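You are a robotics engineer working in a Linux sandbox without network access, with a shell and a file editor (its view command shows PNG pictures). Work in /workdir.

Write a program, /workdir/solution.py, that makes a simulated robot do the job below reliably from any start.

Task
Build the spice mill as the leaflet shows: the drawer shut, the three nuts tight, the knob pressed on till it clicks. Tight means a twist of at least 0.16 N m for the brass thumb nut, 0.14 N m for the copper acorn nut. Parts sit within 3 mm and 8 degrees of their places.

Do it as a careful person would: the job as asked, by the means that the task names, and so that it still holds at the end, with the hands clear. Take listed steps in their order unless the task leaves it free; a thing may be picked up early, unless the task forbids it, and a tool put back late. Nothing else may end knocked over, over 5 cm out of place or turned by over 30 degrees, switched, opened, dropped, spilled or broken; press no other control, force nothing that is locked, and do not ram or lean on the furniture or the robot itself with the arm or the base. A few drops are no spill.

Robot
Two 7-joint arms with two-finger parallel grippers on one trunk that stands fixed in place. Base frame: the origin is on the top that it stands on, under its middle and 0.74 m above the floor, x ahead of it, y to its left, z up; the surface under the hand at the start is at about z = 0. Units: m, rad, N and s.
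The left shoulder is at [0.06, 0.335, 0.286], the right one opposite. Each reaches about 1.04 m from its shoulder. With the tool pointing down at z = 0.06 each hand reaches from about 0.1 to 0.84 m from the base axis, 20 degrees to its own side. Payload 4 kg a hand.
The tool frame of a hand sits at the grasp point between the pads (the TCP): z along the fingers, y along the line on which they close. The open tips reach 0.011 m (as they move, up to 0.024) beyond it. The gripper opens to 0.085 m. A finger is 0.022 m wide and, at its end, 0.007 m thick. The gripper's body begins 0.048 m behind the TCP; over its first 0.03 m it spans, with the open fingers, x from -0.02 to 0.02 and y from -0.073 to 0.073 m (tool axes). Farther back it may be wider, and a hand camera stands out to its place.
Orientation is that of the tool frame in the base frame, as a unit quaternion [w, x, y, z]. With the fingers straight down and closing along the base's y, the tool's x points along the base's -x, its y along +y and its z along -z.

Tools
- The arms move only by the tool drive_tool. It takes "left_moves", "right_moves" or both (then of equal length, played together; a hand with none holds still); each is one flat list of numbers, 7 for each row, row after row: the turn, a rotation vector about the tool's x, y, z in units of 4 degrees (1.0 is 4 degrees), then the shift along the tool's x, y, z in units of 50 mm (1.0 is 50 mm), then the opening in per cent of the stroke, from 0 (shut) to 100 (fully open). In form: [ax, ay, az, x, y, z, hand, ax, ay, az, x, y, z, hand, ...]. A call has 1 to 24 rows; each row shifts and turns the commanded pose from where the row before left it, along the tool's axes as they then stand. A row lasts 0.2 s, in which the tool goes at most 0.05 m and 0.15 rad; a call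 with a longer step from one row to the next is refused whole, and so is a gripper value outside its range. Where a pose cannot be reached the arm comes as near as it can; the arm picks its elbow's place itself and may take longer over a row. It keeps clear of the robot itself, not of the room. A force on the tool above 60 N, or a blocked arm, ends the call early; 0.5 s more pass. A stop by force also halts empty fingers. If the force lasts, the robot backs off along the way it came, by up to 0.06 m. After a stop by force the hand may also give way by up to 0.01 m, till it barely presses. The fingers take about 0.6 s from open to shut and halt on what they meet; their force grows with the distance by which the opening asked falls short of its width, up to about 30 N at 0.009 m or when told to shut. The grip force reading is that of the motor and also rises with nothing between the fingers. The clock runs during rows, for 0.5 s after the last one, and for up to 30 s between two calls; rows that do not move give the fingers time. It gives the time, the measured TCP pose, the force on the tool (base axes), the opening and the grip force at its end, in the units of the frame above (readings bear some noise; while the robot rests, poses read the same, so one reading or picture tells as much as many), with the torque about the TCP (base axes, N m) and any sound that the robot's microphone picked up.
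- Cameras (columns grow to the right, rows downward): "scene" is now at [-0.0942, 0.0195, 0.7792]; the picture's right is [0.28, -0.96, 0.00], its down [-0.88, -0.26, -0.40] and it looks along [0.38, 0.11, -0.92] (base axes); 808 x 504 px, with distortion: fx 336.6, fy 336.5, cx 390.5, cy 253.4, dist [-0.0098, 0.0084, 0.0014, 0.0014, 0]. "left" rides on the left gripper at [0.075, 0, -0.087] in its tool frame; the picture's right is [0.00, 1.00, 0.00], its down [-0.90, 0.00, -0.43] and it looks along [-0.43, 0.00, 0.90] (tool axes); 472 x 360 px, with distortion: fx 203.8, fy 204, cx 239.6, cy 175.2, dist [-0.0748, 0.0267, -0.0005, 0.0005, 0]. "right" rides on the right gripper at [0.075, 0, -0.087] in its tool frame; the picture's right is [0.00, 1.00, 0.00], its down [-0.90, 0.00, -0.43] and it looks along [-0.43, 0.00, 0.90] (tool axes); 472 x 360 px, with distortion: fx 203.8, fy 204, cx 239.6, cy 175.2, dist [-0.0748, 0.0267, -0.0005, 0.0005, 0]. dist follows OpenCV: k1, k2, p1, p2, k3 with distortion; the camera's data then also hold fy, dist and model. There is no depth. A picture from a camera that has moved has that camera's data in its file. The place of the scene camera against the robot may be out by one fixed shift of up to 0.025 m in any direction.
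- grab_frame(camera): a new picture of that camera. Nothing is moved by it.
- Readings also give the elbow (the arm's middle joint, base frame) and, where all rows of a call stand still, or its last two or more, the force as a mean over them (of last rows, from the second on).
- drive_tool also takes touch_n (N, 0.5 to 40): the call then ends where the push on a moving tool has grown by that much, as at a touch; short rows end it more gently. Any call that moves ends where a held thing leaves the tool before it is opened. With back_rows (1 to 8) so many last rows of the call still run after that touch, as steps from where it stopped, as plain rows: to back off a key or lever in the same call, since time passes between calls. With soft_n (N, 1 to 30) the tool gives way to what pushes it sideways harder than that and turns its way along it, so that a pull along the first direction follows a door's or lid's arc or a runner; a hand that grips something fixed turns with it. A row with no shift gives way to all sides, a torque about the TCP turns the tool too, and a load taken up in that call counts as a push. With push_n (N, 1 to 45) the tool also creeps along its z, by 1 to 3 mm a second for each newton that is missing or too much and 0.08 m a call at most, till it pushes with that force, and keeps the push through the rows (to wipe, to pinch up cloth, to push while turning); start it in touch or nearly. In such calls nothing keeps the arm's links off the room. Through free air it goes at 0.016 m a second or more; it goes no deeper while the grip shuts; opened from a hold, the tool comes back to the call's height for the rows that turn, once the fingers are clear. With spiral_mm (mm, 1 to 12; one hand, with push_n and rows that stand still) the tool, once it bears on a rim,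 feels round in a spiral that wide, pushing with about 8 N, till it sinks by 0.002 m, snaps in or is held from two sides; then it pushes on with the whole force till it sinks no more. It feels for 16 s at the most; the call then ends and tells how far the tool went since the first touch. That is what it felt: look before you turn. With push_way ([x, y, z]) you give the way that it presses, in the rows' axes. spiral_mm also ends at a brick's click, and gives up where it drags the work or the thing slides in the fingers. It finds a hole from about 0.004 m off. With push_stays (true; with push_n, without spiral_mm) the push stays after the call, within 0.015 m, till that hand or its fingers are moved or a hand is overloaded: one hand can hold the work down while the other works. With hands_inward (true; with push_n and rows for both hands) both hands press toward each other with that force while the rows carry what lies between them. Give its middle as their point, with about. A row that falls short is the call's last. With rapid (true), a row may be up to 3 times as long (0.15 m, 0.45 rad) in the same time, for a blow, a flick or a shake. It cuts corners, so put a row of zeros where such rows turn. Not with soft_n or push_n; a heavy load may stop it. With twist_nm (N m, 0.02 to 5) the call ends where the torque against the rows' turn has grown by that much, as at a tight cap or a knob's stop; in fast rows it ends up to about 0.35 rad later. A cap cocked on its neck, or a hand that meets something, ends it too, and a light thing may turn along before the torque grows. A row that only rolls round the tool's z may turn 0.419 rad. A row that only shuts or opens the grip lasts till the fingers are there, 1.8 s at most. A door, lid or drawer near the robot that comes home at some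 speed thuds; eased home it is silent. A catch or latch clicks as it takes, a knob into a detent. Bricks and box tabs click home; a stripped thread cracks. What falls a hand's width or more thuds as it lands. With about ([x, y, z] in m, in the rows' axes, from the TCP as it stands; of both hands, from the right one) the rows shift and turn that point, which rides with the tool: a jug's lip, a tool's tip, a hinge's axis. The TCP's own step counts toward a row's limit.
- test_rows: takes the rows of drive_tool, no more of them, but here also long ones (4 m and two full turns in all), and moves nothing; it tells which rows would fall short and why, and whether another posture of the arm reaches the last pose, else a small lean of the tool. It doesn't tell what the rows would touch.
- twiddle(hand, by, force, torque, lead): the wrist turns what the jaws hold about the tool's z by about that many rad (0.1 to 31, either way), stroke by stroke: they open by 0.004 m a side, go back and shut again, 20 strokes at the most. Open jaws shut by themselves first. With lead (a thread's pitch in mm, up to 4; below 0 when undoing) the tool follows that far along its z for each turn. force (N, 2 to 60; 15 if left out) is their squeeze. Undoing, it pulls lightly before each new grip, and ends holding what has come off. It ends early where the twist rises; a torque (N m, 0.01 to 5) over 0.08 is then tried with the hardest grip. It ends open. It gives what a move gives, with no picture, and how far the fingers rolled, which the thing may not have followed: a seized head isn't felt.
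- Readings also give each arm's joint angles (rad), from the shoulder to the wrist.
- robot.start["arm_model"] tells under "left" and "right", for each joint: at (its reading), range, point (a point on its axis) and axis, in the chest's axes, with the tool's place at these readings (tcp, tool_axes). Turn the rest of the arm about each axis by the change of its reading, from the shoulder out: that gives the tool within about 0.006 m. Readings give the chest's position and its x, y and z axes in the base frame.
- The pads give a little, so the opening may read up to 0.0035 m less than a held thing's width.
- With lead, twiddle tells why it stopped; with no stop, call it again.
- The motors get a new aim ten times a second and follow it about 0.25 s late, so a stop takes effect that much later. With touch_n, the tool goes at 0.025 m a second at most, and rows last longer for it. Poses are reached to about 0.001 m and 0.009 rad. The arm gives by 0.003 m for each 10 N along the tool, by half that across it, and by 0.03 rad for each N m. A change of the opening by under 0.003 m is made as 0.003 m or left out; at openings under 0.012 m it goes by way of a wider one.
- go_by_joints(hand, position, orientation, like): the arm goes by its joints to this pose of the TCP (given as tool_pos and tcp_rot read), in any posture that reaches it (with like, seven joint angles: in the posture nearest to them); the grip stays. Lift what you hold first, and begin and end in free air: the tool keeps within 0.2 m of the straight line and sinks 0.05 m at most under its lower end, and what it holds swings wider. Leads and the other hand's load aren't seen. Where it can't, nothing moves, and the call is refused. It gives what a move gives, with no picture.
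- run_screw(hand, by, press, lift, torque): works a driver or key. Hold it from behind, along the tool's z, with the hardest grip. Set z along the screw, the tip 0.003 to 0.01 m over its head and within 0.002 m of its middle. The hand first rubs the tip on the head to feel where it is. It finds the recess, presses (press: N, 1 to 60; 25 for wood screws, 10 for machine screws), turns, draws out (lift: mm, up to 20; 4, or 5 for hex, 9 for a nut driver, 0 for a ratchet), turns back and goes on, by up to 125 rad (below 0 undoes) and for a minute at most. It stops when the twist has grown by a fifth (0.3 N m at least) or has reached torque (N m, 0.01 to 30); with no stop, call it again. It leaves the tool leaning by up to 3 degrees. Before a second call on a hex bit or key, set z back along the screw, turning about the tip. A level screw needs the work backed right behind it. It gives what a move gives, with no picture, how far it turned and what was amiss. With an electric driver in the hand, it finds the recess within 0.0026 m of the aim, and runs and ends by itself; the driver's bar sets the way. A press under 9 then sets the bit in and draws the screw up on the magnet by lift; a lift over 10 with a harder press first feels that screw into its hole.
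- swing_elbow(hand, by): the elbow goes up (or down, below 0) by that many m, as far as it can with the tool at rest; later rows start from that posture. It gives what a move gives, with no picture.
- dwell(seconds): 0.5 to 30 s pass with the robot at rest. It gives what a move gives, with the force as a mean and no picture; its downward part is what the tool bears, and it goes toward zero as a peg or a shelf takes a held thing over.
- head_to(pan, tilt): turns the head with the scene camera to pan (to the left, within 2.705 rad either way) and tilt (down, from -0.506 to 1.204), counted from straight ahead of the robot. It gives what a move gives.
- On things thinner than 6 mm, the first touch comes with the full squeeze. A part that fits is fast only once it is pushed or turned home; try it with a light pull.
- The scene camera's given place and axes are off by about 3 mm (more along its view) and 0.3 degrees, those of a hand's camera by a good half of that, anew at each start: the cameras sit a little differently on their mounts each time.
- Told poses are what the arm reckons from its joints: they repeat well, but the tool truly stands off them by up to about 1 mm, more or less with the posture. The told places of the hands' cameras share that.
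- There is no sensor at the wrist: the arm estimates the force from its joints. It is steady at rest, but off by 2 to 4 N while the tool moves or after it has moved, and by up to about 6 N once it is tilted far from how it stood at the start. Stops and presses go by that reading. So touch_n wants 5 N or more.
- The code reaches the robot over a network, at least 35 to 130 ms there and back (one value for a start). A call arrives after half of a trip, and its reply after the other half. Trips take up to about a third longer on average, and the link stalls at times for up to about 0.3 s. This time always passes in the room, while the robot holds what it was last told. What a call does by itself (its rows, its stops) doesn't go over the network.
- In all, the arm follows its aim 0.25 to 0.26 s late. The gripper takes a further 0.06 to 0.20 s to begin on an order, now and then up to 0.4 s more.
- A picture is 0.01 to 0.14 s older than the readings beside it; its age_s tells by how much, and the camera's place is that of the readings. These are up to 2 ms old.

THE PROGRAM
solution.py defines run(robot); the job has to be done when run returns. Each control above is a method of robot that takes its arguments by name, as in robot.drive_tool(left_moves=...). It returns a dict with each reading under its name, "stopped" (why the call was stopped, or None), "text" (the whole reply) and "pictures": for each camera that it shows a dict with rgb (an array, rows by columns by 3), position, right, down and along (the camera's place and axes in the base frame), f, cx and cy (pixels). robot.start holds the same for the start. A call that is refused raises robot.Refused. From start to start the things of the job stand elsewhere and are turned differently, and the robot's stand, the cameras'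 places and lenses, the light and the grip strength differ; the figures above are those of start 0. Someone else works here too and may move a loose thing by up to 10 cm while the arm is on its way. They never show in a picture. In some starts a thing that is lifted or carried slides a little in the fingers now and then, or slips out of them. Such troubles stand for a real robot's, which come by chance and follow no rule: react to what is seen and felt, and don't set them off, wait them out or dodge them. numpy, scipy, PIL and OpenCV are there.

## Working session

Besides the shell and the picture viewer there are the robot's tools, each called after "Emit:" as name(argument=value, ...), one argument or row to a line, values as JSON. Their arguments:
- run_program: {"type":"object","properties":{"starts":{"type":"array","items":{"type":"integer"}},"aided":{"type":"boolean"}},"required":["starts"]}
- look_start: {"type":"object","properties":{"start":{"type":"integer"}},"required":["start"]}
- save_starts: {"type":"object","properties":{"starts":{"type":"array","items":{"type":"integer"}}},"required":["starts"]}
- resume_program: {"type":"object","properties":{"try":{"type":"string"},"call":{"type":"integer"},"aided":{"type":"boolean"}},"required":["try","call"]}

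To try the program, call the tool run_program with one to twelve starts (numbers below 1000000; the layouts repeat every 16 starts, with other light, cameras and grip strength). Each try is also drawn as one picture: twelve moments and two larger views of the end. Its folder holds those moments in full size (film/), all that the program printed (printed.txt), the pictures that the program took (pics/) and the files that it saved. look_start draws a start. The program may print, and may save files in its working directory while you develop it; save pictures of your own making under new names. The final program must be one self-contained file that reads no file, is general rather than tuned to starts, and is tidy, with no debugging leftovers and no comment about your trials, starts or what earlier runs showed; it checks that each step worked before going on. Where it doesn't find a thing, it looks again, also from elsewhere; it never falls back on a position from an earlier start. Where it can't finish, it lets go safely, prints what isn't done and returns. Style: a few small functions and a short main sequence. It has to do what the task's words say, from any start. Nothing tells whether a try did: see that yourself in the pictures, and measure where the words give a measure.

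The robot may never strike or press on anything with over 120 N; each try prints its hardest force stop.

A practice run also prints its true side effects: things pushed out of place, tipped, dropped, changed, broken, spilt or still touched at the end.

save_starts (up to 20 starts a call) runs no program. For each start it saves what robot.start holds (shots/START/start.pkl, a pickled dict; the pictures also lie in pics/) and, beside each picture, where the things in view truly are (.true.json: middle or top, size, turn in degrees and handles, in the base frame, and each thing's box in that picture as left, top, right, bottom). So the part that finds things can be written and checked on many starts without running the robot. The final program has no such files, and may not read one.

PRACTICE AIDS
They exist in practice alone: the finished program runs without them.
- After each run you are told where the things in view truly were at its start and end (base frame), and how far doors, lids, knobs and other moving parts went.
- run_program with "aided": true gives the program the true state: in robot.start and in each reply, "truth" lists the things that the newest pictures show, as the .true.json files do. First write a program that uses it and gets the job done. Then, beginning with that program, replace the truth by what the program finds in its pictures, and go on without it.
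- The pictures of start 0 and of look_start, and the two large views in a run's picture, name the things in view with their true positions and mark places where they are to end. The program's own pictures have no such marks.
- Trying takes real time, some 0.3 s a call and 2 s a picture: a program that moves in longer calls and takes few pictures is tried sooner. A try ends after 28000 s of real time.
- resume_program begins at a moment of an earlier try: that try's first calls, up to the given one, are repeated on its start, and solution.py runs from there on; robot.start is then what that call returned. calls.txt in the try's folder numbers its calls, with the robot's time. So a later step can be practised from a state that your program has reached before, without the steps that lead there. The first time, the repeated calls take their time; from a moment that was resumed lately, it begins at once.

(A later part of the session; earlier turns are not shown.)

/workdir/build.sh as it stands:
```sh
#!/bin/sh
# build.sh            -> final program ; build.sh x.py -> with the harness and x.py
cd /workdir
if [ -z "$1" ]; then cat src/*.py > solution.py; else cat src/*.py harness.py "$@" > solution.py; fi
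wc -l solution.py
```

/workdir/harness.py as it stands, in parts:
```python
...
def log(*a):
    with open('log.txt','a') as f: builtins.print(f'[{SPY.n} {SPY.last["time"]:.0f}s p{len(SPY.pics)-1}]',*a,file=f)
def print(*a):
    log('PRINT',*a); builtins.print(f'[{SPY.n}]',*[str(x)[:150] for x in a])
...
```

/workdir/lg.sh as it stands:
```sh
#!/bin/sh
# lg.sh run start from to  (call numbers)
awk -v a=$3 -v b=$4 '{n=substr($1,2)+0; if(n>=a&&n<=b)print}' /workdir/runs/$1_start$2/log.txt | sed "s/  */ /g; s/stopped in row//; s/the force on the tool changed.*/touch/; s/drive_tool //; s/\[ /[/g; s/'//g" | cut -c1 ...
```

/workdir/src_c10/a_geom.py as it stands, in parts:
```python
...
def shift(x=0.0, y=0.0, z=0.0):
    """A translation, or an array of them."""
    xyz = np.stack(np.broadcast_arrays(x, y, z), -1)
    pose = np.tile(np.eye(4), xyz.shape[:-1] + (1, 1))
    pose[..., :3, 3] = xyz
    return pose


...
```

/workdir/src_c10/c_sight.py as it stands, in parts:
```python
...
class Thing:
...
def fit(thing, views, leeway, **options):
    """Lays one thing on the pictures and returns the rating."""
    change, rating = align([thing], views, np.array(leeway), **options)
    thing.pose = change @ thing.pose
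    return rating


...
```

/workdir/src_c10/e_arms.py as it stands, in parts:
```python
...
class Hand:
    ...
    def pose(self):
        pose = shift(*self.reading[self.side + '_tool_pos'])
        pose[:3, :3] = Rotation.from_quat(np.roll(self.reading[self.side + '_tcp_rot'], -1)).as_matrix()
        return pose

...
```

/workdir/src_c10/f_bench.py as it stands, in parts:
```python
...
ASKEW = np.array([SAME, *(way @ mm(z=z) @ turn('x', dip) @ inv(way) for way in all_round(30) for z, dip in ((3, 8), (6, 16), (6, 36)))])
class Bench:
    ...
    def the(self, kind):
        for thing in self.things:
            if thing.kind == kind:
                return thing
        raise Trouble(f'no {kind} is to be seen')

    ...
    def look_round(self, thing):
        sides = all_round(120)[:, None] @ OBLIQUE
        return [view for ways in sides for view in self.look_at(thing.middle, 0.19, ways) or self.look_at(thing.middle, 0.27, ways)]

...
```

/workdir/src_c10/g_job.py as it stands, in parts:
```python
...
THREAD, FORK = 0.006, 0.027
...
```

View /workdir/runs/051_start113/film.png

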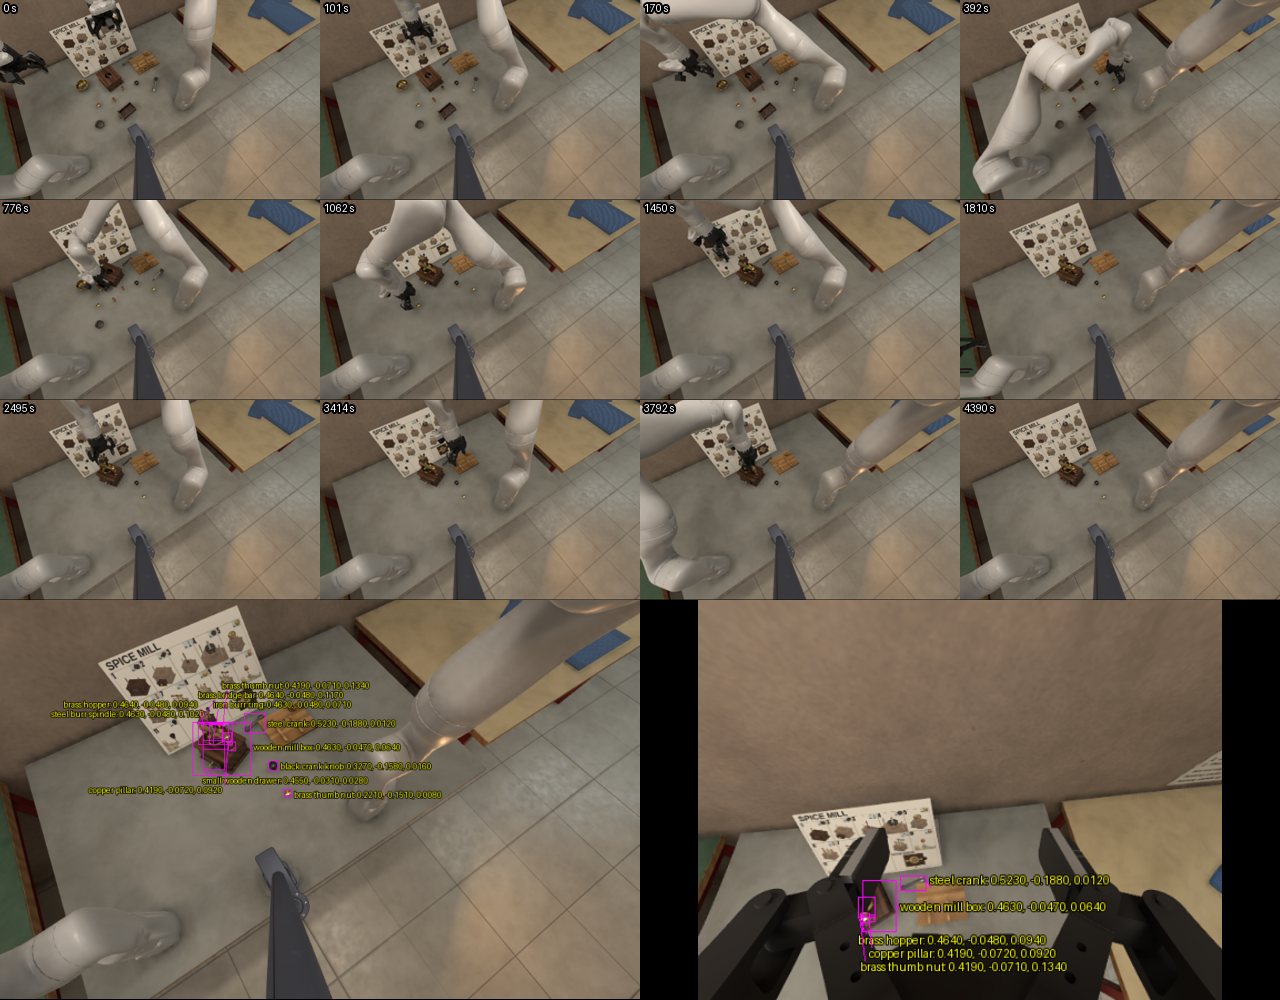

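```bash
cd /workdir; cp solution.py final_051.py; ls runs/051_start113/pics | wc -l; ls runs/051_start113/pics/*.png | sed 's/.*\///' | sort -n | tr '\n' ' ' | cut -c1-2600
```

```text
778
000_left.png 000_right.png 000_scene.png 003_scene.png 013_right.png 018_right.png 024_right.png 029_right.png 035_right.png 040_right.png 044_right.png 049_right.png 060_right.png 065_right.png 069_right.png 074_right.png 079_right.png 083_right.png 089_right.png 094_right.png 098_right.png 104_right.png 108_right.png 113_right.png 124_left.png 129_left.png 134_left.png 143_left.png 148_left.png 153_left.png 159_left.png 164_left.png 169_left.png 174_left.png 180_left.png 184_left.png 189_left.png 197_left.png 203_left.png 207_left.png 212_left.png 217_left.png 222_left.png 228_left.png 232_left.png 238_left.png 242_left.png 249_left.png 253_left.png 259_left.png 273_right.png 277_right.png 282_right.png 287_right.png 292_right.png 296_right.png 300_right.png 304_right.png 316_left.png 327_right.png 331_right.png 335_right.png 340_right.png 351_left.png 355_left.png 366_left.png 375_left.png 388_right.png 392_right.png 402_right.png 406_right.png 418_right.png 426_right.png 432_right.png 436_right.png 445_right.png 452_right.png 460_right.png 465_right.png 469_right.png 474_right.png 478_right.png 491_right.png 493_right.png 500_right.png 505_right.png 509_right.png 519_right.png 530_right.png 535_right.png 539_right.png 547_right.png 556_right.png 561_right.png 565_right.png 574_right.png 581_right.png 586_right.png 590_right.png 602_right.png 609_right.png 615_right.png 619_right.png 639_right.png 643_right.png 648_right.png 652_right.png 657_right.png 661_right.png 665_right.png 669_right.png 676_right.png 680_right.png 685_right.png 689_right.png 693_right.png 697_right.png 702_right.png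 706_right.png 710_right.png 714_right.png 718_right.png 722_right.png 733_left.png 737_left.png 741_left.png 747_left.png 752_left.png 756_left.png 761_left.png 767_left.png 772_left.png 777_left.png 787_right.png 791_right.png 798_right.png 803_right.png 809_right.png 813_right.png 818_right.png 823_right.png 827_right.png 832_right.png 836_right.png 849_left.png 853_left.png 864_left.png 876_left.png 883_left.png 893_right.png 898_right.png 903_right.png 907_right.png 912_right.png 916_right.png 920_right.png 924_right.png 931_right.png 935_right.png 939_right.png 944_right.png 948_right.png 952_right.png 957_right.png 961_right.png 965_right.png 970_right.png 974_right.png 978_right.png 989_left.png 993_left.png 997_left.png 1004_left.png 1008_left.png 1013_left.png 1020_left.png 1024_left.png 1028_left.png 1033_left.png 1038_left.png 1049_right.png 1054_right.png 1059_right.png 1063_right.png 1070_right.png 1075_right.png 1080_right.png 1085_right.png 1089_right
```

```bash
cd /workdir && grep -n "offered" src/*.py | cut -c1-170; cat > x5.py <<'E'
def probe(bench,seat,tag):
    views=bench.look_round(seat); leeway=(0.002, 0.002, 0.002, 0.05, 0.05, 0.1 * (seat.kind == 'crank'))
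    found=[Thing(seat.kind,p) for p in seat.pose@ASKEW]
    r=[fit(t,views,leeway,others=[m for m in bench.mill if m is not seat]) for t in found]
    log('PROBE',tag,seat.kind,len(views),f'{r[0]:.2f} {max(r):.2f}',int(np.argmax(r)))
_fp=fit_part
def fp(bench,mount,kind,seat):
    base=bench.the('crank' if kind=='knob' else 'box')
    probe(bench,Thing(kind,base.pose@shift(z=THREAD*('nut' in kind)+0.003*(kind=='knob'))@seat),'absent')
    _fp(bench,mount,kind,seat)
    probe(bench,bench.mill[-1],'present')
STEPS=[tuple(fp if x is _fp else x for x in s) for s in STEPS]
E
./build.sh x5.py
```

```text
src/f_bench.py:18:        self.offered = []  # where a part that has been set on the mill, but not yet seen there, should be
src/f_bench.py:43:        self.offered = []
src/f_bench.py:116:        for seat in self.offered:
src/f_bench.py:163:            for thing in self.mill + self.offered:
src/f_bench.py:327:        thing, self.offered = hand.load, []
src/g_job.py:101:    bench.offered = [Thing(kind, base.pose @ seat)]
src/g_job.py:111:    """Counts the offered part to the mill, if it has been seen on its seat."""
src/g_job.py:112:    for seat, thing in product(bench.offered, bench.loose):
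src/g_job.py:136:    thing.pose = bench.offered[0].pose
src/g_job.py:138:        thing.pose = bench.find_on_mill(bench.offered[0]).pose
src/g_job.py:208:        bench.offered = [Thing('drawer', box.pose @ DRAWER_HALF)]
src/g_job.py:383:    bench.offered = [Thing('crank', box.pose @ seat @ DROOP)]
1776 solution.py
```

Emit:
run_program(
  starts=[111,113,100,101,106],
  aided=true,
)

```text
start 111: the program ran to its end; ended at 3950 s after 2191 calls; force stops 0; side effects: none; picture: runs/052_start111/film.png
truly, at the start (base frame, m): wooden mill box middle [0.618, -0.014, 0.064], turned -174.0 degrees; small wooden drawer middle [0.725, 0.139, 0.02], turned -87.0 degrees; steel burr spindle middle [0.197, -0.087, 0.01], turned 47.0 degrees; iron burr ring middle [0.691, 0.271, 0.011], turned 65.0 degrees; brass hopper middle [0.836, 0.198, 0.019], turned -69.0 degrees; brass bridge bar middle [0.315, -0.003, 0.022], turned -168.0 degrees; copper pillar middle [0.719, -0.001, 0.02], turned 89.0 degrees; copper pillar middle [0.514, -0.103, 0.02], turned -135.0 degrees; steel crank middle [0.415, 0.098, 0.012], turned 99.0 degrees; brass thumb nut middle [0.466, -0.084, 0.008], turned -41.0 degrees; brass thumb nut middle [0.619, 0.111, 0.008], turned 106.0 degrees; copper acorn nut middle [0.474, 0.045, 0.012], turned -144.0 degrees; black crank knob middle [0.329, -0.227, 0.016], turned -102.0 degrees; leaflet middle [0.596, -0.28, 0.133], turned -173.0 degrees; wooden parts board middle [0.313, -0.052, 0.011], turned -168.0 degrees
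truly, at the end (base frame, m): wooden mill box middle [0.337, 0.171, 0.064], turned 177.0 degrees; steel burr spindle middle [0.336, 0.17, 0.102], turned -12.0 degrees; iron burr ring middle [0.338, 0.17, 0.071], turned 116.0 degrees; brass hopper middle [0.338, 0.17, 0.094], turned 135.0 degrees; brass bridge bar middle [0.337, 0.169, 0.117], turned -2.0 degrees; copper pillar middle [0.288, 0.173, 0.092], turned -159.0 degrees; steel crank middle [0.3, 0.173, 0.154], turned 174.0 degrees; brass thumb nut middle [0.387, 0.168, 0.128], turned 24.0 degrees; brass thumb nut middle [0.287, 0.172, 0.128], turned 150.0 degrees; copper acorn nut middle [0.335, 0.17, 0.164], turned -35.0 degrees; black crank knob middle [0.264, 0.177, 0.167], turned 43.0 degrees
[613] first thumb nut on: the thumb nut slipped out of the fingers
[854] second thumb nut on: the thumb nut cannot be gripped where it lies
[955] second thumb nut on: the thumb nut cannot be gripped where it lies
[1043] second thumb nut on: the thumb nut cannot be gripped where it lies
[1246] second thumb nut on: the thumb nut slipped out of the fingers
[1356] second thumb nut on: the thumb nut cannot be gripped where it lies

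start 113: the program ran to its end; ended at 2600 s after 1354 calls; force stops 0; side effects: none; picture: runs/052_start113/film.png
truly, at the start (base frame, m): wooden mill box middle [0.439, -0.025, 0.064], turned 11.0 degrees; small wooden drawer middle [0.188, -0.008, 0.02], turned -169.0 degrees; steel burr spindle middle [0.251, -0.255, 0.018], turned -72.0 degrees; iron burr ring middle [0.204, 0.158, 0.011], turned -70.0 degrees; brass hopper middle [0.493, 0.146, 0.019], turned 122.0 degrees; brass bridge bar middle [0.405, -0.278, 0.022], turned -87.0 degrees; copper pillar middle [0.296, 0.017, 0.02], turned 94.0 degrees; copper pillar middle [0.336, -0.064, 0.02], turned -116.0 degrees; steel crank middle [0.523, -0.188, 0.012], turned 109.0 degrees; brass thumb nut middle [0.322, 0.118, 0.008], turned 54.0 degrees; brass thumb nut middle [0.234, -0.232, 0.008], turned 16.0 degrees; black crank knob middle [0.327, -0.158, 0.016], turned 106.0 degrees; leaflet middle [0.664, -0.086, 0.133], turned -88.0 degrees; wooden parts board middle [0.454, -0.289, 0.011], turned -87.0 degrees
truly, at the end (base frame, m): wooden mill box middle [0.462, -0.038, 0.064], turned -152.0 degrees; small wooden drawer middle [0.453, -0.022, 0.028], turned -152.0 degrees; steel burr spindle middle [0.461, -0.039, 0.102], turned -158.0 degrees; iron burr ring middle [0.462, -0.038, 0.071], turned -105.0 degrees; brass hopper middle [0.461, -0.039, 0.094], turned 56.0 degrees; brass bridge bar middle [0.462, -0.038, 0.117], turned -151.0 degrees; copper pillar middle [0.506, -0.015, 0.092], turned 58.0 degrees; copper pillar middle [0.418, -0.062, 0.092], turned -133.0 degrees; steel crank middle [0.428, -0.056, 0.153], turned -153.0 degrees; brass thumb nut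 middle [0.418, -0.062, 0.128], turned 88.0 degrees; brass thumb nut middle [0.506, -0.015, 0.128], turned 123.0 degrees; copper acorn nut middle [0.46, -0.039, 0.164], turned 96.0 degrees; black crank knob middle [0.396, -0.072, 0.167], turned 83.0 degrees
[297] hopper on: the hopper slipped out of the fingers

start 100: the program ran to its end; ended at 2247 s after 1168 calls; force stops 0; side effects: none; picture: runs/052_start100/film.png
truly, at the start (base frame, m): wooden mill box middle [0.213, -0.017, 0.064], turned -168.0 degrees; small wooden drawer middle [0.371, 0.27, 0.02], turned -76.0 degrees; steel burr spindle middle [0.297, 0.019, 0.047], turned -127.0 degrees; iron burr ring middle [0.167, 0.311, 0.011], turned 100.0 degrees; brass hopper middle [0.394, 0.437, 0.019], turned -4.0 degrees; brass bridge bar middle [0.36, -0.202, 0.022], turned -92.0 degrees; copper pillar middle [0.474, 0.183, 0.02], turned -101.0 degrees; copper pillar middle [0.247, 0.117, 0.02], turned 68.0 degrees; steel crank middle [0.489, -0.01, 0.012], turned 41.0 degrees; brass thumb nut middle [0.263, -0.289, 0.008], turned 109.0 degrees; brass thumb nut middle [0.348, 0.139, 0.008], turned -51.0 degrees; copper acorn nut middle [0.384, 0.024, 0.012], turned -102.0 degrees; black crank knob middle [0.189, -0.21, 0.016], turned -10.0 degrees; leaflet middle [0.662, 0.064, 0.133], turned -97.0 degrees; wooden parts board middle [0.408, -0.216, 0.011], turned -92.0 degrees
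truly, at the end (base frame, m): wooden mill box middle [0.32, 0.001, 0.064], turned 134.0 degrees; small wooden drawer middle [0.333, 0.012, 0.028], turned 134.0 degrees; steel burr spindle middle [0.319, 0.001, 0.102], turned 37.0 degrees; iron burr ring middle [0.319, 0.0, 0.071], turned 88.0 degrees; brass hopper middle [0.319, 0.001, 0.094], turned 1.0 degrees; brass bridge bar middle [0.32, 0.0, 0.117], turned -46.0 degrees; copper pillar middle [0.285, 0.036, 0.092], turned -121.0 degrees; copper pillar middle [0.354, -0.036, 0.092], turned -48.0 degrees; steel crank middle [0.295, 0.027, 0.154], turned 133.0 degrees; brass thumb nut middle [0.354, -0.036, 0.128], turned -166.0 degrees; brass thumb nut middle [0.285, 0.037, 0.128], turned 30.0 degrees; copper acorn nut middle [0.319, 0.001, 0.164], turned -32.0 degrees; black crank knob middle [0.27, 0.054, 0.167], turned 16.0 degrees

start 101: the program ran to its end; ended at 2277 s after 1194 calls; force stops 0; side effects: none; picture: runs/052_start101/film.png
truly, at the start (base frame, m): wooden mill box middle [0.413, 0.093, 0.064], turned -151.0 degrees; small wooden drawer middle [0.454, 0.39, 0.02], turned -103.0 degrees; steel burr spindle middle [0.459, -0.185, 0.01], turned -100.0 degrees; iron burr ring middle [0.524, 0.296, 0.011], turned 171.0 degrees; brass hopper middle [0.304, 0.268, 0.019], turned 123.0 degrees; brass bridge bar middle [0.35, -0.093, 0.022], turned -100.0 degrees; copper pillar middle [0.303, 0.153, 0.02], turned -127.0 degrees; copper pillar middle [0.202, 0.162, 0.02], turned -102.0 degrees; steel crank middle [0.264, -0.113, 0.012], turned 13.0 degrees; brass thumb nut middle [0.288, 0.083, 0.008], turned -122.0 degrees; brass thumb nut middle [0.17, 0.104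, 0.008], turned -87.0 degrees; copper acorn nut middle [0.248, -0.267, 0.012], turned 148.0 degrees; black crank knob middle [0.573, -0.171, 0.016], turned -55.0 degrees; leaflet middle [0.654, 0.139, 0.133], turned -100.0 degrees; wooden parts board middle [0.395, -0.114, 0.011], turned -100.0 degrees
truly, at the end (base frame, m): wooden mill box middle [0.41, 0.068, 0.064], turned 163.0 degrees; steel burr spindle middle [0.41, 0.068, 0.102], turned 158.0 degrees; iron burr ring middle [0.41, 0.068, 0.071], turned 88.0 degrees; brass hopper middle [0.41, 0.068, 0.094], turned 72.0 degrees; brass bridge bar middle [0.41, 0.068, 0.117], turned -17.0 degrees; copper pillar middle [0.363, 0.082, 0.092], turned 161.0 degrees; steel crank middle [0.374, 0.078, 0.154], turned 164.0 degrees; brass thumb nut middle [0.458, 0.053, 0.128], turned -159.0 degrees; brass thumb nut middle [0.362, 0.082, 0.128], turned -55.0 degrees; copper acorn nut middle [0.409, 0.068, 0.164], turned -171.0 degrees; black crank knob middle [0.34, 0.088, 0.167], turned -13.0 degrees

start 106: the program ran to its end; ended at 2245 s after 1193 calls; force stops 0; side effects: none; picture: runs/052_start106/film.png
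truly, at the start (base frame, m): wooden mill box middle [0.328, -0.093, 0.064], turned -175.0 degrees; small wooden drawer middle [0.146, -0.105, 0.02], turned -94.0 degrees; steel burr spindle middle [0.505, -0.503, 0.01], turned -141.0 degrees; iron burr ring middle [0.369, 0.202, 0.011], turned -170.0 degrees; brass hopper middle [0.383, 0.062, 0.019], turned -126.0 degrees; brass bridge bar middle [0.386, -0.338, 0.022], turned -82.0 degrees; copper pillar middle [0.464, -0.055, 0.02], turned -176.0 degrees; copper pillar middle [0.202, 0.095, 0.02], turned -53.0 degrees; steel crank middle [0.487, -0.119, 0.012], turned 160.0 degrees; brass thumb nut middle [0.287, -0.208, 0.008], turned -37.0 degrees; brass thumb nut middle [0.218, -0.5, 0.008], turned 165.0 degrees; copper acorn nut middle [0.474, -0.203, 0.012], turned 60.0 degrees; black crank knob middle [0.222, -0.295, 0.016], turned 36.0 degrees; wooden parts board middle [0.436, -0.343, 0.011], turned -81.0 degrees; leaflet middle [0.65, -0.042, 0.133], turned -88.0 degrees
truly, at the end (base frame, m): wooden mill box middle [0.326, -0.096, 0.064], turned 180.0 degrees; small wooden drawer middle [0.327, -0.079, 0.028], turned 180.0 degrees; steel burr spindle middle [0.325, -0.097, 0.102], turned -95.0 degrees; iron burr ring middle [0.326, -0.097, 0.071], turned -164.0 degrees; brass hopper middle [0.326, -0.097, 0.094], turned -131.0 degrees; brass bridge bar middle [0.326, -0.097, 0.117], turned -1.0 degrees; copper pillar middle [0.375, -0.097, 0.092], turned -151.0 degrees; copper pillar middle [0.276, -0.096, 0.092], turned -120.0 degrees; steel crank middle [0.288, -0.097, 0.153], turned -180.0 degrees; brass thumb nut middle [0.376, -0.097, 0.128], turned -50.0 degrees; copper acorn nut middle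 [0.324, -0.097, 0.164], turned -120.0 degrees; black crank knob middle [0.252, -0.097, 0.166], turned -28.0 degrees
```

```bash
cd /workdir && python - <<'E'
import glob,re,collections
D=collections.defaultdict(list)
for f in sorted(glob.glob('runs/052*/log.txt')):
    for l in open(f):
        m=re.search(r'PROBE (\w+) (.*) (\d) (\S+) (\S+) (\d+)',l)
        if m: D[m[2],m[1]].append(f'{m[4][1:]}/{m[5][1:]}'+('' if m[3]=='3' else f'({m[3]})'))
for k,v in D.items(): print(*k,*v)
E
./lg.sh 052 111 605 1560 190 | grep -v "joints\|leaflet\|true nut\|twiddle\|see_mill\|touch$\|twist" | head -90
```

```text
spindle absent 0.02/.03 .00/.05 0.04/.04 0.04/.05 0.02/.05
spindle present .30/.30 .35/.35 .23/.23 .30/.30 .33/.33
ring absent .02/.06 .03/.05 .04/.07 .05/.08 .02/.06
ring present .36/.36 .39/.39 .45/.45 .43/.43 .43/.43
hopper absent .12/.12 .16/.16 .16/.16 .16/.16 .13/.13 .12/.12
hopper present .34/.34 .35/.35 .37/.37 .40/.40 .37/.37
pillar absent .03/.09 .01/.09 .00/.10 .01/.08 0.00/.10 .00/.09 .00/.09 0.00/.09 .03/.07 .01/.07
pillar present .26/.26 .32/.32 .30/.30 .30/.30 .27/.27 .32/.32 .29/.29 .31/.31 .32/.32 .35/.35
bridge absent .02/.03 .01/.04 0.02/.01 .02/.04 .01/.03
bridge present .28/.28 .29/.29 .29/.29 .33/.35 .31/.31
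thumb nut absent .04/.04 .02/.07 .05/.08 .03/.09 .03/.05 .02/.07 .02/.04 .02/.04 .03/.05 .01/.07 .08/.08 .02/.04 .04/.06 .01/.07 .01/.03 .02/.02
thumb nut present .41/.41 .38/.38 .39/.39 .41/.41 .38/.38 .40/.40 .36/.36 .41/.41 .38/.38 .40/.40
crank absent .05/.07 .04/.07 .02/.07 .03/.08 .07/.09
crank present .37/.37 .32/.32 .28/.28 .33/.33 .33/.33
acorn nut absent .05/.07 .08/.08 .08/.08 .11/.11 .04/.04
acorn nut present .28/.28 .25/.25 .23/.23 .23/.23 .27/.27
knob absent .07/.12 .03/.06 .06/.10 .06/.09 .05/.09
knob present .51/.51 .45/.45 .53/.53 .50/.50 .45/.45
[611 982s p93] pick thumb nut right cost 1.6 tilt 0 w 0.0227 F 39.5 [0.4652 -0.0838 0.0499]
[613 985s p93] right {} [0.4168, -0.0275, 0.0982] [-1.1, 0.1, -0.9] 0.0  5 (right hand): the held thing left the tool; the commanded pose is now the measured 
[613 985s p93] PRINT first thumb nut on: the thumb nut slipped out of the fingers
[670 1105s p103] inspect knob tilt 0 r 0.57 err [-0. -0.5 -0.2]
[684 1131s p106] inspect thumb nut tilt 180 r 0.50 err [-0.7 -0.3 -0.2] tilt 180.0/180
[684 1131s p106] survey 14
[697 1156s p109] probe thumb nut 0.02 moved [0.2 -0. 0. ] 0.3 err [-110.4 68.7 126.3] tilt 0.3/180
[697 1156s p109] probe thumb nut 0.02 moved [-0.3 -1.1 -2.5] 0.6 err [-110.9 68.7 126.8] tilt 7.4/180
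[697 1156s p109] probe thumb nut -0.01 moved [1.4 1.2 0.2] 0.3 err [-109.1 72.1 132.3] tilt 15.8/180
[697 1156s p109] probe thumb nut 0.01 moved [1.5 2.3 1.5] 2.0 err [-109. 75.5 132.4] tilt 38.0/180
[697 1156s p109] probe thumb nut 0.01 moved [0.6 -1.8 -1.9] 0.1 err [-110.5 67.9 127.4] tilt 8.0/180
[697 1156s p109] probe thumb nut -0.02 moved [2.2 1.1 0. ] 0.2 err [-109.4 71.6 132.1] tilt 15.9/180
[697 1156s p109] probe thumb nut -0.02 moved [-0.1 1.2 0.1] 0.1 err [-112.8 73.9 131. ] tilt 35.9/180
[697 1156s p109] probe thumb nut 0.02 moved [1.1 -1. -2.1] 0.5 err [-110.3 68.3 127.2] tilt 7.6/180
[697 1156s p109] probe thumb nut -0.03 moved [-1.8 -2.4 0.4] 0.3 err [-114.1 67.4 132.4] tilt 16.1/180
[697 1156s p109] probe thumb nut -0.00 moved [-1.6 -1.4 0.1] 0.3 err [-116. 69.7 131. ] tilt 36.2/180
[697 1156s p109] probe thumb nut 0.02 moved [1.4 -0.7 -1.9] 0.6 err [-110.2 68.1 127.4] tilt 8.1/180
[697 1156s p109] probe thumb nut -0.02 moved [-1. -2.1 0.9] 0.6 err [-113.6 66.7 132.9] tilt 16.4/180
[697 1156s p109] probe thumb nut 0.03 moved [-0.4 -0.3 1.8] 0.6 err [-115.4 68.5 132.7] tilt 36.6/180
[697 1156s p109] probe thumb nut 0.02 moved [1.1 -0.6 -1.4] 0.7 err [-110.4 67.6 127.8] tilt 7.6/180
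[697 1156s p109] probe thumb nut -0.00 moved [-0.8 -1.6 0.8] 0.3 err [-113.2 66.2 132.8] tilt 15.8/180
[697 1156s p109] probe thumb nut 0.03 moved [-2.3 -2.1 -2.4] 0.3 err [-116.7 64.5 128.5] tilt 36.0/180
[697 1156s p109] probe thumb nut 0.01 moved [1.4 -0.8 -1.8] 0.4 err [-109.7 67.1 127.5] tilt 8.1/180
[697 1156s p109] probe thumb nut -0.00 moved [-1.7 -0.9 1. ] 0.6 err [-113.2 66.1 133. ] tilt 16.4/180
[697 1156s p109] probe thumb nut -0.00 moved [-0.7 0.2 2. ] 0.4 err [-113.5 65.1 132.9] tilt 35.9/180
[697 1156s p109] probe thumb nut 0.02 moved [0.9 -0.6 -2. ] 0.2 err [-109.7 67.1 127.3] tilt 8.1/180
[697 1156s p109] probe thumb nut -0.01 moved [2.1 -1.9 2.9] 0.3 err [-108.5 64.8 134.9] tilt 15.7/180
[697 1156s p109] probe thumb nut -0.02 moved [0.1 -0.9 0.5] 0.1 err [-110.4 63.4 131.3] tilt 35.9/180
[697 1156s p109] probe thumb nut 0.01 moved [0.2 -1. -2.1] 0.3 err [-109.8 66.9 127.2] tilt 7.7/180
[697 1156s p109] probe thumb nut 0.02 moved [3.4 -0.3 -0.8] 0.7 err [-106.1 66.6 131.2] tilt 16.2/180
[697 1156s p109] probe thumb nut 0.01 moved [1.9 2.2 -0.1] 0.2 err [-106.4 67.1 130.7] tilt 35.8/180
[697 1156s p109] probe thumb nut 0.02 moved [-0.4 -1.4 -2.2] 0.4 err [-110. 66.8 127.1] tilt 8.1/180
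[697 1156s p109] probe thumb nut 0.03 moved [2.4 -1.2 -0.6] 0.3 err [-106.4 66.5 131.5] tilt 15.8/180
[697 1156s p109] probe thumb nut 0.04 moved [0.6 0.2 0.8] 0.6 err [-106.1 66.6 131.7] tilt 36.6/180
[697 1156s p109] probe thumb nut 0.01 moved [-1.2 -1. -1.8] 0.4 err [-110.6 67.8 127.4] tilt 7.6/180
[697 1156s p109] probe thumb nut 0.02 moved [1.8 -2.2 -0.6] 0.1 err [-106.6 66.5 131.4] tilt 16.1/180
[697 1156s p109] probe thumb nut 0.01 moved [0.8 0.8 0.8] 0.3 err [-105.2 69.6 131.7] tilt 35.8/180
[697 1156s p109] probe thumb nut 0.01 moved [-1.4 -1.1 -1.9] 0.4 err [-111. 68.2 127.3] tilt 7.6/180
[697 1156s p109] probe thumb nut 0.01 moved [1.5 -1.4 0.1] 0.6 err [-107.2 68.4 132.1] tilt 16.3/180
[697 1156s p109] probe thumb nut 0.01 moved [2.1 -0.5 -0.1] 0.5 err [-104.5 70.5 130.8] tilt 36.4/180
[697 1156s p109] probe thumb nut 0.01 moved [-0.8 -1.6 -2. ] 0.5 err [-110.8 68.1 127.2] tilt 7.7/180
[697 1156s p109] probe thumb nut 0.00 moved [1.2 1.3 1.4] 0.1 err [-108.3 71.9 133.4] tilt 16.1/180
[697 1156s p109] probe thumb nut 0.01 moved [-0.2 0.4 1.4] 0.3 err [-108.5 73. 132.3] tilt 35.8/180
[697 1156s p109] PROBE absent thumb nut 3 0.02 0.04 27
[702 1166s p110] pick thumb nut 0.50 moved [-0.4 0.8 0. ] 0.0 err [-0.6 0.3 -0.8]
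[706 1169s p111] pick thumb nut 0.56 moved [0.4 -0.6 0. ] 0.0 err [-0.2 -0.3 -0.8]
[713 1176s p111] pick thumb nut left cost 1.7 tilt 0 w 0.0224 F 39.6 [0.6183 0.1106 0.0494]
[718 1184s p112] see_load thumb nut = err [-0.3 0.9 -1.2]
[723 1189s p112] lower left -1.5 tilt 0
[726 1200s p112] drift left [1.751, 0.56, 1.438, 2.183, -0.674, 0.995, -0.869]
[737 1224s p113] fit_part thumb nut 0.42 moved [0.7 -0.1 -1.6] 0.0 err [-0. -0.4 0.8]
[750 1247s p116] probe thumb nut 0.36 moved [0.6 0.1 -1.5] 0.4 err [-0.2 -0.2 0.9]
[750 1247s p116] probe thumb nut 0.30 moved [0.6 -1.1 -4.3] 0.5 err [-0.2 -0.4 1. ] tilt 7.5/0
[750 1247s p116] probe thumb nut 0.15 moved [0.5 0.1 1. ] 0.2 err [-0.2 1.8 9.1] tilt 15.8/0
[750 1247s p116] probe thumb nut 0.15 moved [2.8 -3.4 -2.3] 1.4 err [2.1 0.7 4.7] tilt 37.3/0
[750 1247s p116] probe thumb nut 0.30 moved [1.3 -1. -4.3] 0.6 err [0. -0.4 1.1] tilt 7.5/0
[750 1247s p116] probe thumb nut 0.13 moved [1.1 0.6 1. ] 0.7 err [-0.6 2. 9.1] tilt 15.5/0
[750 1247s p116] probe thumb nut 0.09 moved [1.8 -0.4 0.7] 0.9 err [-1.1 3.1 7.7] tilt 35.1/0
[750 1247s p116] probe thumb nut 0.30 moved [1.8 -0.5 -4.4] 0.4 err [0.2 -0.3 1. ] tilt 7.7/0
[750 1247s p116] probe thumb nut 0.13 moved [0.1 -2.2 -3.2] 1.0 err [-2.5 -1.5 4.9] tilt 16.6/0
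[750 1247s p116] probe thumb nut 0.13 moved [3.1 -2.7 -3.9] 1.7 err [-1.5 -0.8 3.1] tilt 34.8/0
[750 1247s p116] probe thumb nut 0.30 moved [1.8 0.2 -4.5] 1.2 err [0. -0.2 0.9] tilt 7.4/0
[750 1247s p116] probe thumb nut 0.15 moved [0.5 -1.2 -3.3] 0.6 err [-2.4 -1.6 4.9] tilt 16.3/0
[750 1247s p116] probe thumb nut 0.15 moved [3.9 -0.5 -3.6] 0.5 err [-1.3 -0.8 3.4] tilt 35.6/0
[750 1247s p116] probe thumb nut 0.30 moved [1.7 0.8 -4.4] 1.4 err [0. -0.1 0.9] tilt 7.5/0
[750 1247s p116] probe thumb nut 0.16 moved [0. 0.2 -3.5] 0.4 err [-2.5 -1.2 4.6] tilt 16.4/0
[750 1247s p116] probe thumb nut 0.14 moved [2.6 1. -2.2] 1.5 err [-2.1 -1.6 4.8] tilt 37.5/0
[750 1247s p116] probe thumb nut 0.31 moved [1.2 1.1 -4.3] 1.3 err [-0.1 -0.2 1. ] tilt 7.8/0
[750 1247s p116] probe thumb nut 0.16 moved [-0.7 0.7 -3.2] 0.2 err [-2.5 -1.4 4.9] tilt 15.9/0
[750 1247s p116] probe thumb nut 0.17 moved [1.9 3.3 -3.9] 0.4 err [-1.2 -0.9 3. ] tilt 35.6/0
[750 1247s p116] probe thumb nut 0.32 moved [0.7 1.3 -4.3] 0.7 err [-0. -0.2 1. ] tilt 8.4/0
[750 1247s p116] probe thumb nut 0.16 moved [-2. 0.7 -2.7] 0.7 err [-2.7 -1.8 5.5] tilt 15.5/0
[750 1247s p116] probe thumb nut 0.17 moved [-0.1 3.8 -4.1] 1.3 err [-0.8 -1. 2.9] tilt 37.2/0
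[750 1247s p116] probe thumb nut 0.32 moved [0.2 1. -4. ] 0.9 err [-0.1 -0.2 1.3] tilt 8.8/0
[750 1247s p116] probe thumb nut 0.14 moved [-0.4 0.3 0.4] 0.5 err [-0.1 -1.9 8.5] tilt 16.4/0
[750 1247s p116] probe thumb nut 0.19 moved [-1.2 3.6 -4.4] 0.8 err [0.3 -0.7 2.6] tilt 35.5/0
[750 1247s p116] probe thumb nut 0.32 moved [-0.5 0.6 -4.2] 0.5 err [-0.3 -0.3 1.1] tilt 8.5/0
[750 1247s p116] probe thumb nut 0.18 moved [-0.4 1. -5.8] 1.0 err [0.7 -0.4 2.4] tilt 16.6/0
[750 1247s p116] probe thumb nut 0.23 moved [-2.5 2.1 -4.6] 0.7 err [0.6 -0.5 2.3] tilt 36.3/0
[750 1247s p116] probe thumb nut 0.31 moved [-0.6 0. -4.3] 0.7 err [-0.3 -0.4 1. ] tilt 8.0/0
[750 1247s p116] probe thumb nut 0.19 moved [-0.8 0.3 -5.4] 1.3 err [0.5 -0.1 2.8] tilt 17.2/0
[750 1247s p116] probe thumb nut 0.19 moved [-2.4 0.4 -3.7] 0.3 err [1.4 0. 3.3] tilt 36.0/0
[750 1247s p116] probe thumb nut 0.31 moved [-0.3 -0.4 -4.2] 0.9 err [-0.1 -0.3 1.2] tilt 7.3/0
[750 1247s p116] probe thumb nut 0.18 moved [1.4 0.7 -2.8] 0.5 err [2.5 1.4 5.4] tilt 15.6/0
[750 1247s p116] probe thumb nut 0.21 moved [-1.7 -1.4 -3.4] 0.6 err [1.5 0.4 3.6] tilt 36.4/0
[750 1247s p116] probe thumb nut 0.31 moved [-0. -0.8 -4.4] 0.8 err [-0.2 -0.2 1. ] tilt 7.3/0
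[750 1247s p116] probe thumb nut 0.16 moved [1.8 -0.3 -3. ] 0.6 err [2.1 1.1 5.2] tilt 16.1/0
[750 1247s p116] probe thumb nut 0.20 moved [-0.4 -3.2 -3.6] 0.7 err [1.1 0.3 3.3] tilt 36.1/0
[750 1247s p116] PROBE present thumb nut 3 0.36 0.36 0
[750 1247s p116] STEP first thumb nut tight
```

```bash
cd /workdir; ./lg.sh 052 111 835 1560 170 | grep -v "joints\|leaflet\|true nut\|twiddle\|see_mill\|touch$\|twist\|probe\|PROBE\|drift" | sed 's/ p[0-9]*\]/]/' | head -70
```

```text
[841 1495s] STEP second thumb nut on
[854 1520s] PRINT second thumb nut on: the thumb nut cannot be gripped where it lies
[909 1646s] inspect knob tilt 0 r 0.55 err [0.1 -0.2 -0.1]
[931 1686s] inspect thumb nut tilt 180 r 0.48 err [-0.4 -0.1 -0.3] tilt 180.0/180
[931 1686s] survey 14
[955 1718s] PRINT second thumb nut on: the thumb nut cannot be gripped where it lies
[1015 1846s] inspect knob tilt 0 r 0.58 err [0.1 -0.7 -0.2]
[1028 1869s] inspect thumb nut tilt 180 r 0.47 err [-0.3 -0.3 0. ] tilt 180.0/180
[1028 1869s] survey 14
[1043 1894s] PRINT second thumb nut on: the thumb nut cannot be gripped where it lies
[1123 2054s] inspect knob tilt 0 r 0.57 err [0.1 -0.3 -0.1]
[1136 2079s] inspect thumb nut tilt 175 r 0.51 err [-0.8 -0.3 0.4] tilt 175.1/180
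[1136 2079s] survey 14
[1182 2168s] pick thumb nut 0.32 moved [-0.3 0.3 -0. ] 0.8 err [-1.1 -0.1 0.4] tilt 175.1/180
[1186 2171s] pick thumb nut 0.26 moved [1.2 -0.2 -0. ] 0.4 err [0.1 -0.2 0.4] tilt 175.1/180
[1190 2176s] pick thumb nut right cost 48.7 tilt 65 w 0.0227 F 39.6 [0.4135 0.0452 0.0401]
[1198 2188s] see_load thumb nut = err [-0.1 0.5 -0.2] tilt 85.2/80
[1203 2193s] lower left -1.7 tilt 35
[1207 2197s] put_down thumb nut 0.24 moved [1.1 14.5 0. ] 1.6 err [-1.7 11.3 4.6] tilt 85.0/62
[1230 2225s] inspect thumb nut tilt 63 r 0.33 err [-0.2 -0.2 -0.9] tilt 63.4/62
[1230 2225s] put_down [0.4913 -0.0377 0.0139]
[1237 2243s] pick thumb nut 0.50 moved [-0.9 -0.5 0. ] 0.2 err [-1.1 -0.7 -0.9] tilt 63.4/62
[1241 2247s] pick thumb nut 0.53 moved [0.5 1.3 0. ] 0.5 err [-0.6 0.6 -0.9] tilt 63.4/62
[1245 2251s] pick thumb nut right cost 11.0 tilt 33 w 0.0227 F 40.4 [0.4968 -0.0531 0.0462]
[1246 2252s] right {} [0.4961, -0.0531, 0.0709] [-1.3, -0.2, -1.5] 0.0  1 (right hand): the held thing left the tool; the commanded pose is now the measured 
[1246 2252s] PRINT second thumb nut on: the thumb nut slipped out of the fingers
[1330 2406s] inspect knob tilt 0 r 0.56 err [-0.2 -0.6 -0.3]
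[1343 2431s] inspect thumb nut tilt 180 r 0.56 err [-0.2 -0.6 0. ] tilt 180.0/180
[1343 2431s] survey 14
[1356 2458s] PRINT second thumb nut on: the thumb nut cannot be gripped where it lies
[1436 2614s] inspect knob tilt 0 r 0.57 err [-0.1 -0.4 -0.2]
[1449 2640s] inspect thumb nut tilt 180 r 0.54 err [-0.1 -0.5 -0.1] tilt 180.0/180
[1449 2640s] survey 14
[1489 2716s] pick thumb nut 0.32 moved [0.1 0.1 0. ] 0.1 err [-0. -0.3 -0.1] tilt 180.0/180
[1493 2720s] pick thumb nut 0.28 moved [0.2 0.2 0. ] 0.7 err [0.1 -0.2 -0.1] tilt 180.0/180
[1497 2725s] pick thumb nut left cost 48.1 tilt 60 w 0.0224 F 39.7 [0.4371 -0.0936 0.0423]
[1502 2733s] see_load thumb nut = err [-0.2 -0.3 -0.2] tilt 84.8/85
[1506 2737s] lower left -1.1 tilt 35
[1510 2742s] put_down thumb nut 0.22 moved [-0.1 -14.5 0. ] 0.4 err [0.3 -9.8 4.6] tilt 85.0/62
[1547 2801s] inspect thumb nut tilt 60 r 0.44 err [-0.8 0.2 -0.8] tilt 60.5/62
[1547 2801s] put_down [0.1993 0.0882 0.0139]
[1553 2815s] pick thumb nut 0.43 moved [0.4 0.5 0. ] 0.8 err [-0.4 0.7 -0.8] tilt 60.5/62
[1557 2818s] pick thumb nut 0.46 moved [0.1 -0.9 0. ] 0.5 err [-0.3 -0.2 -0.8] tilt 60.5/62
```

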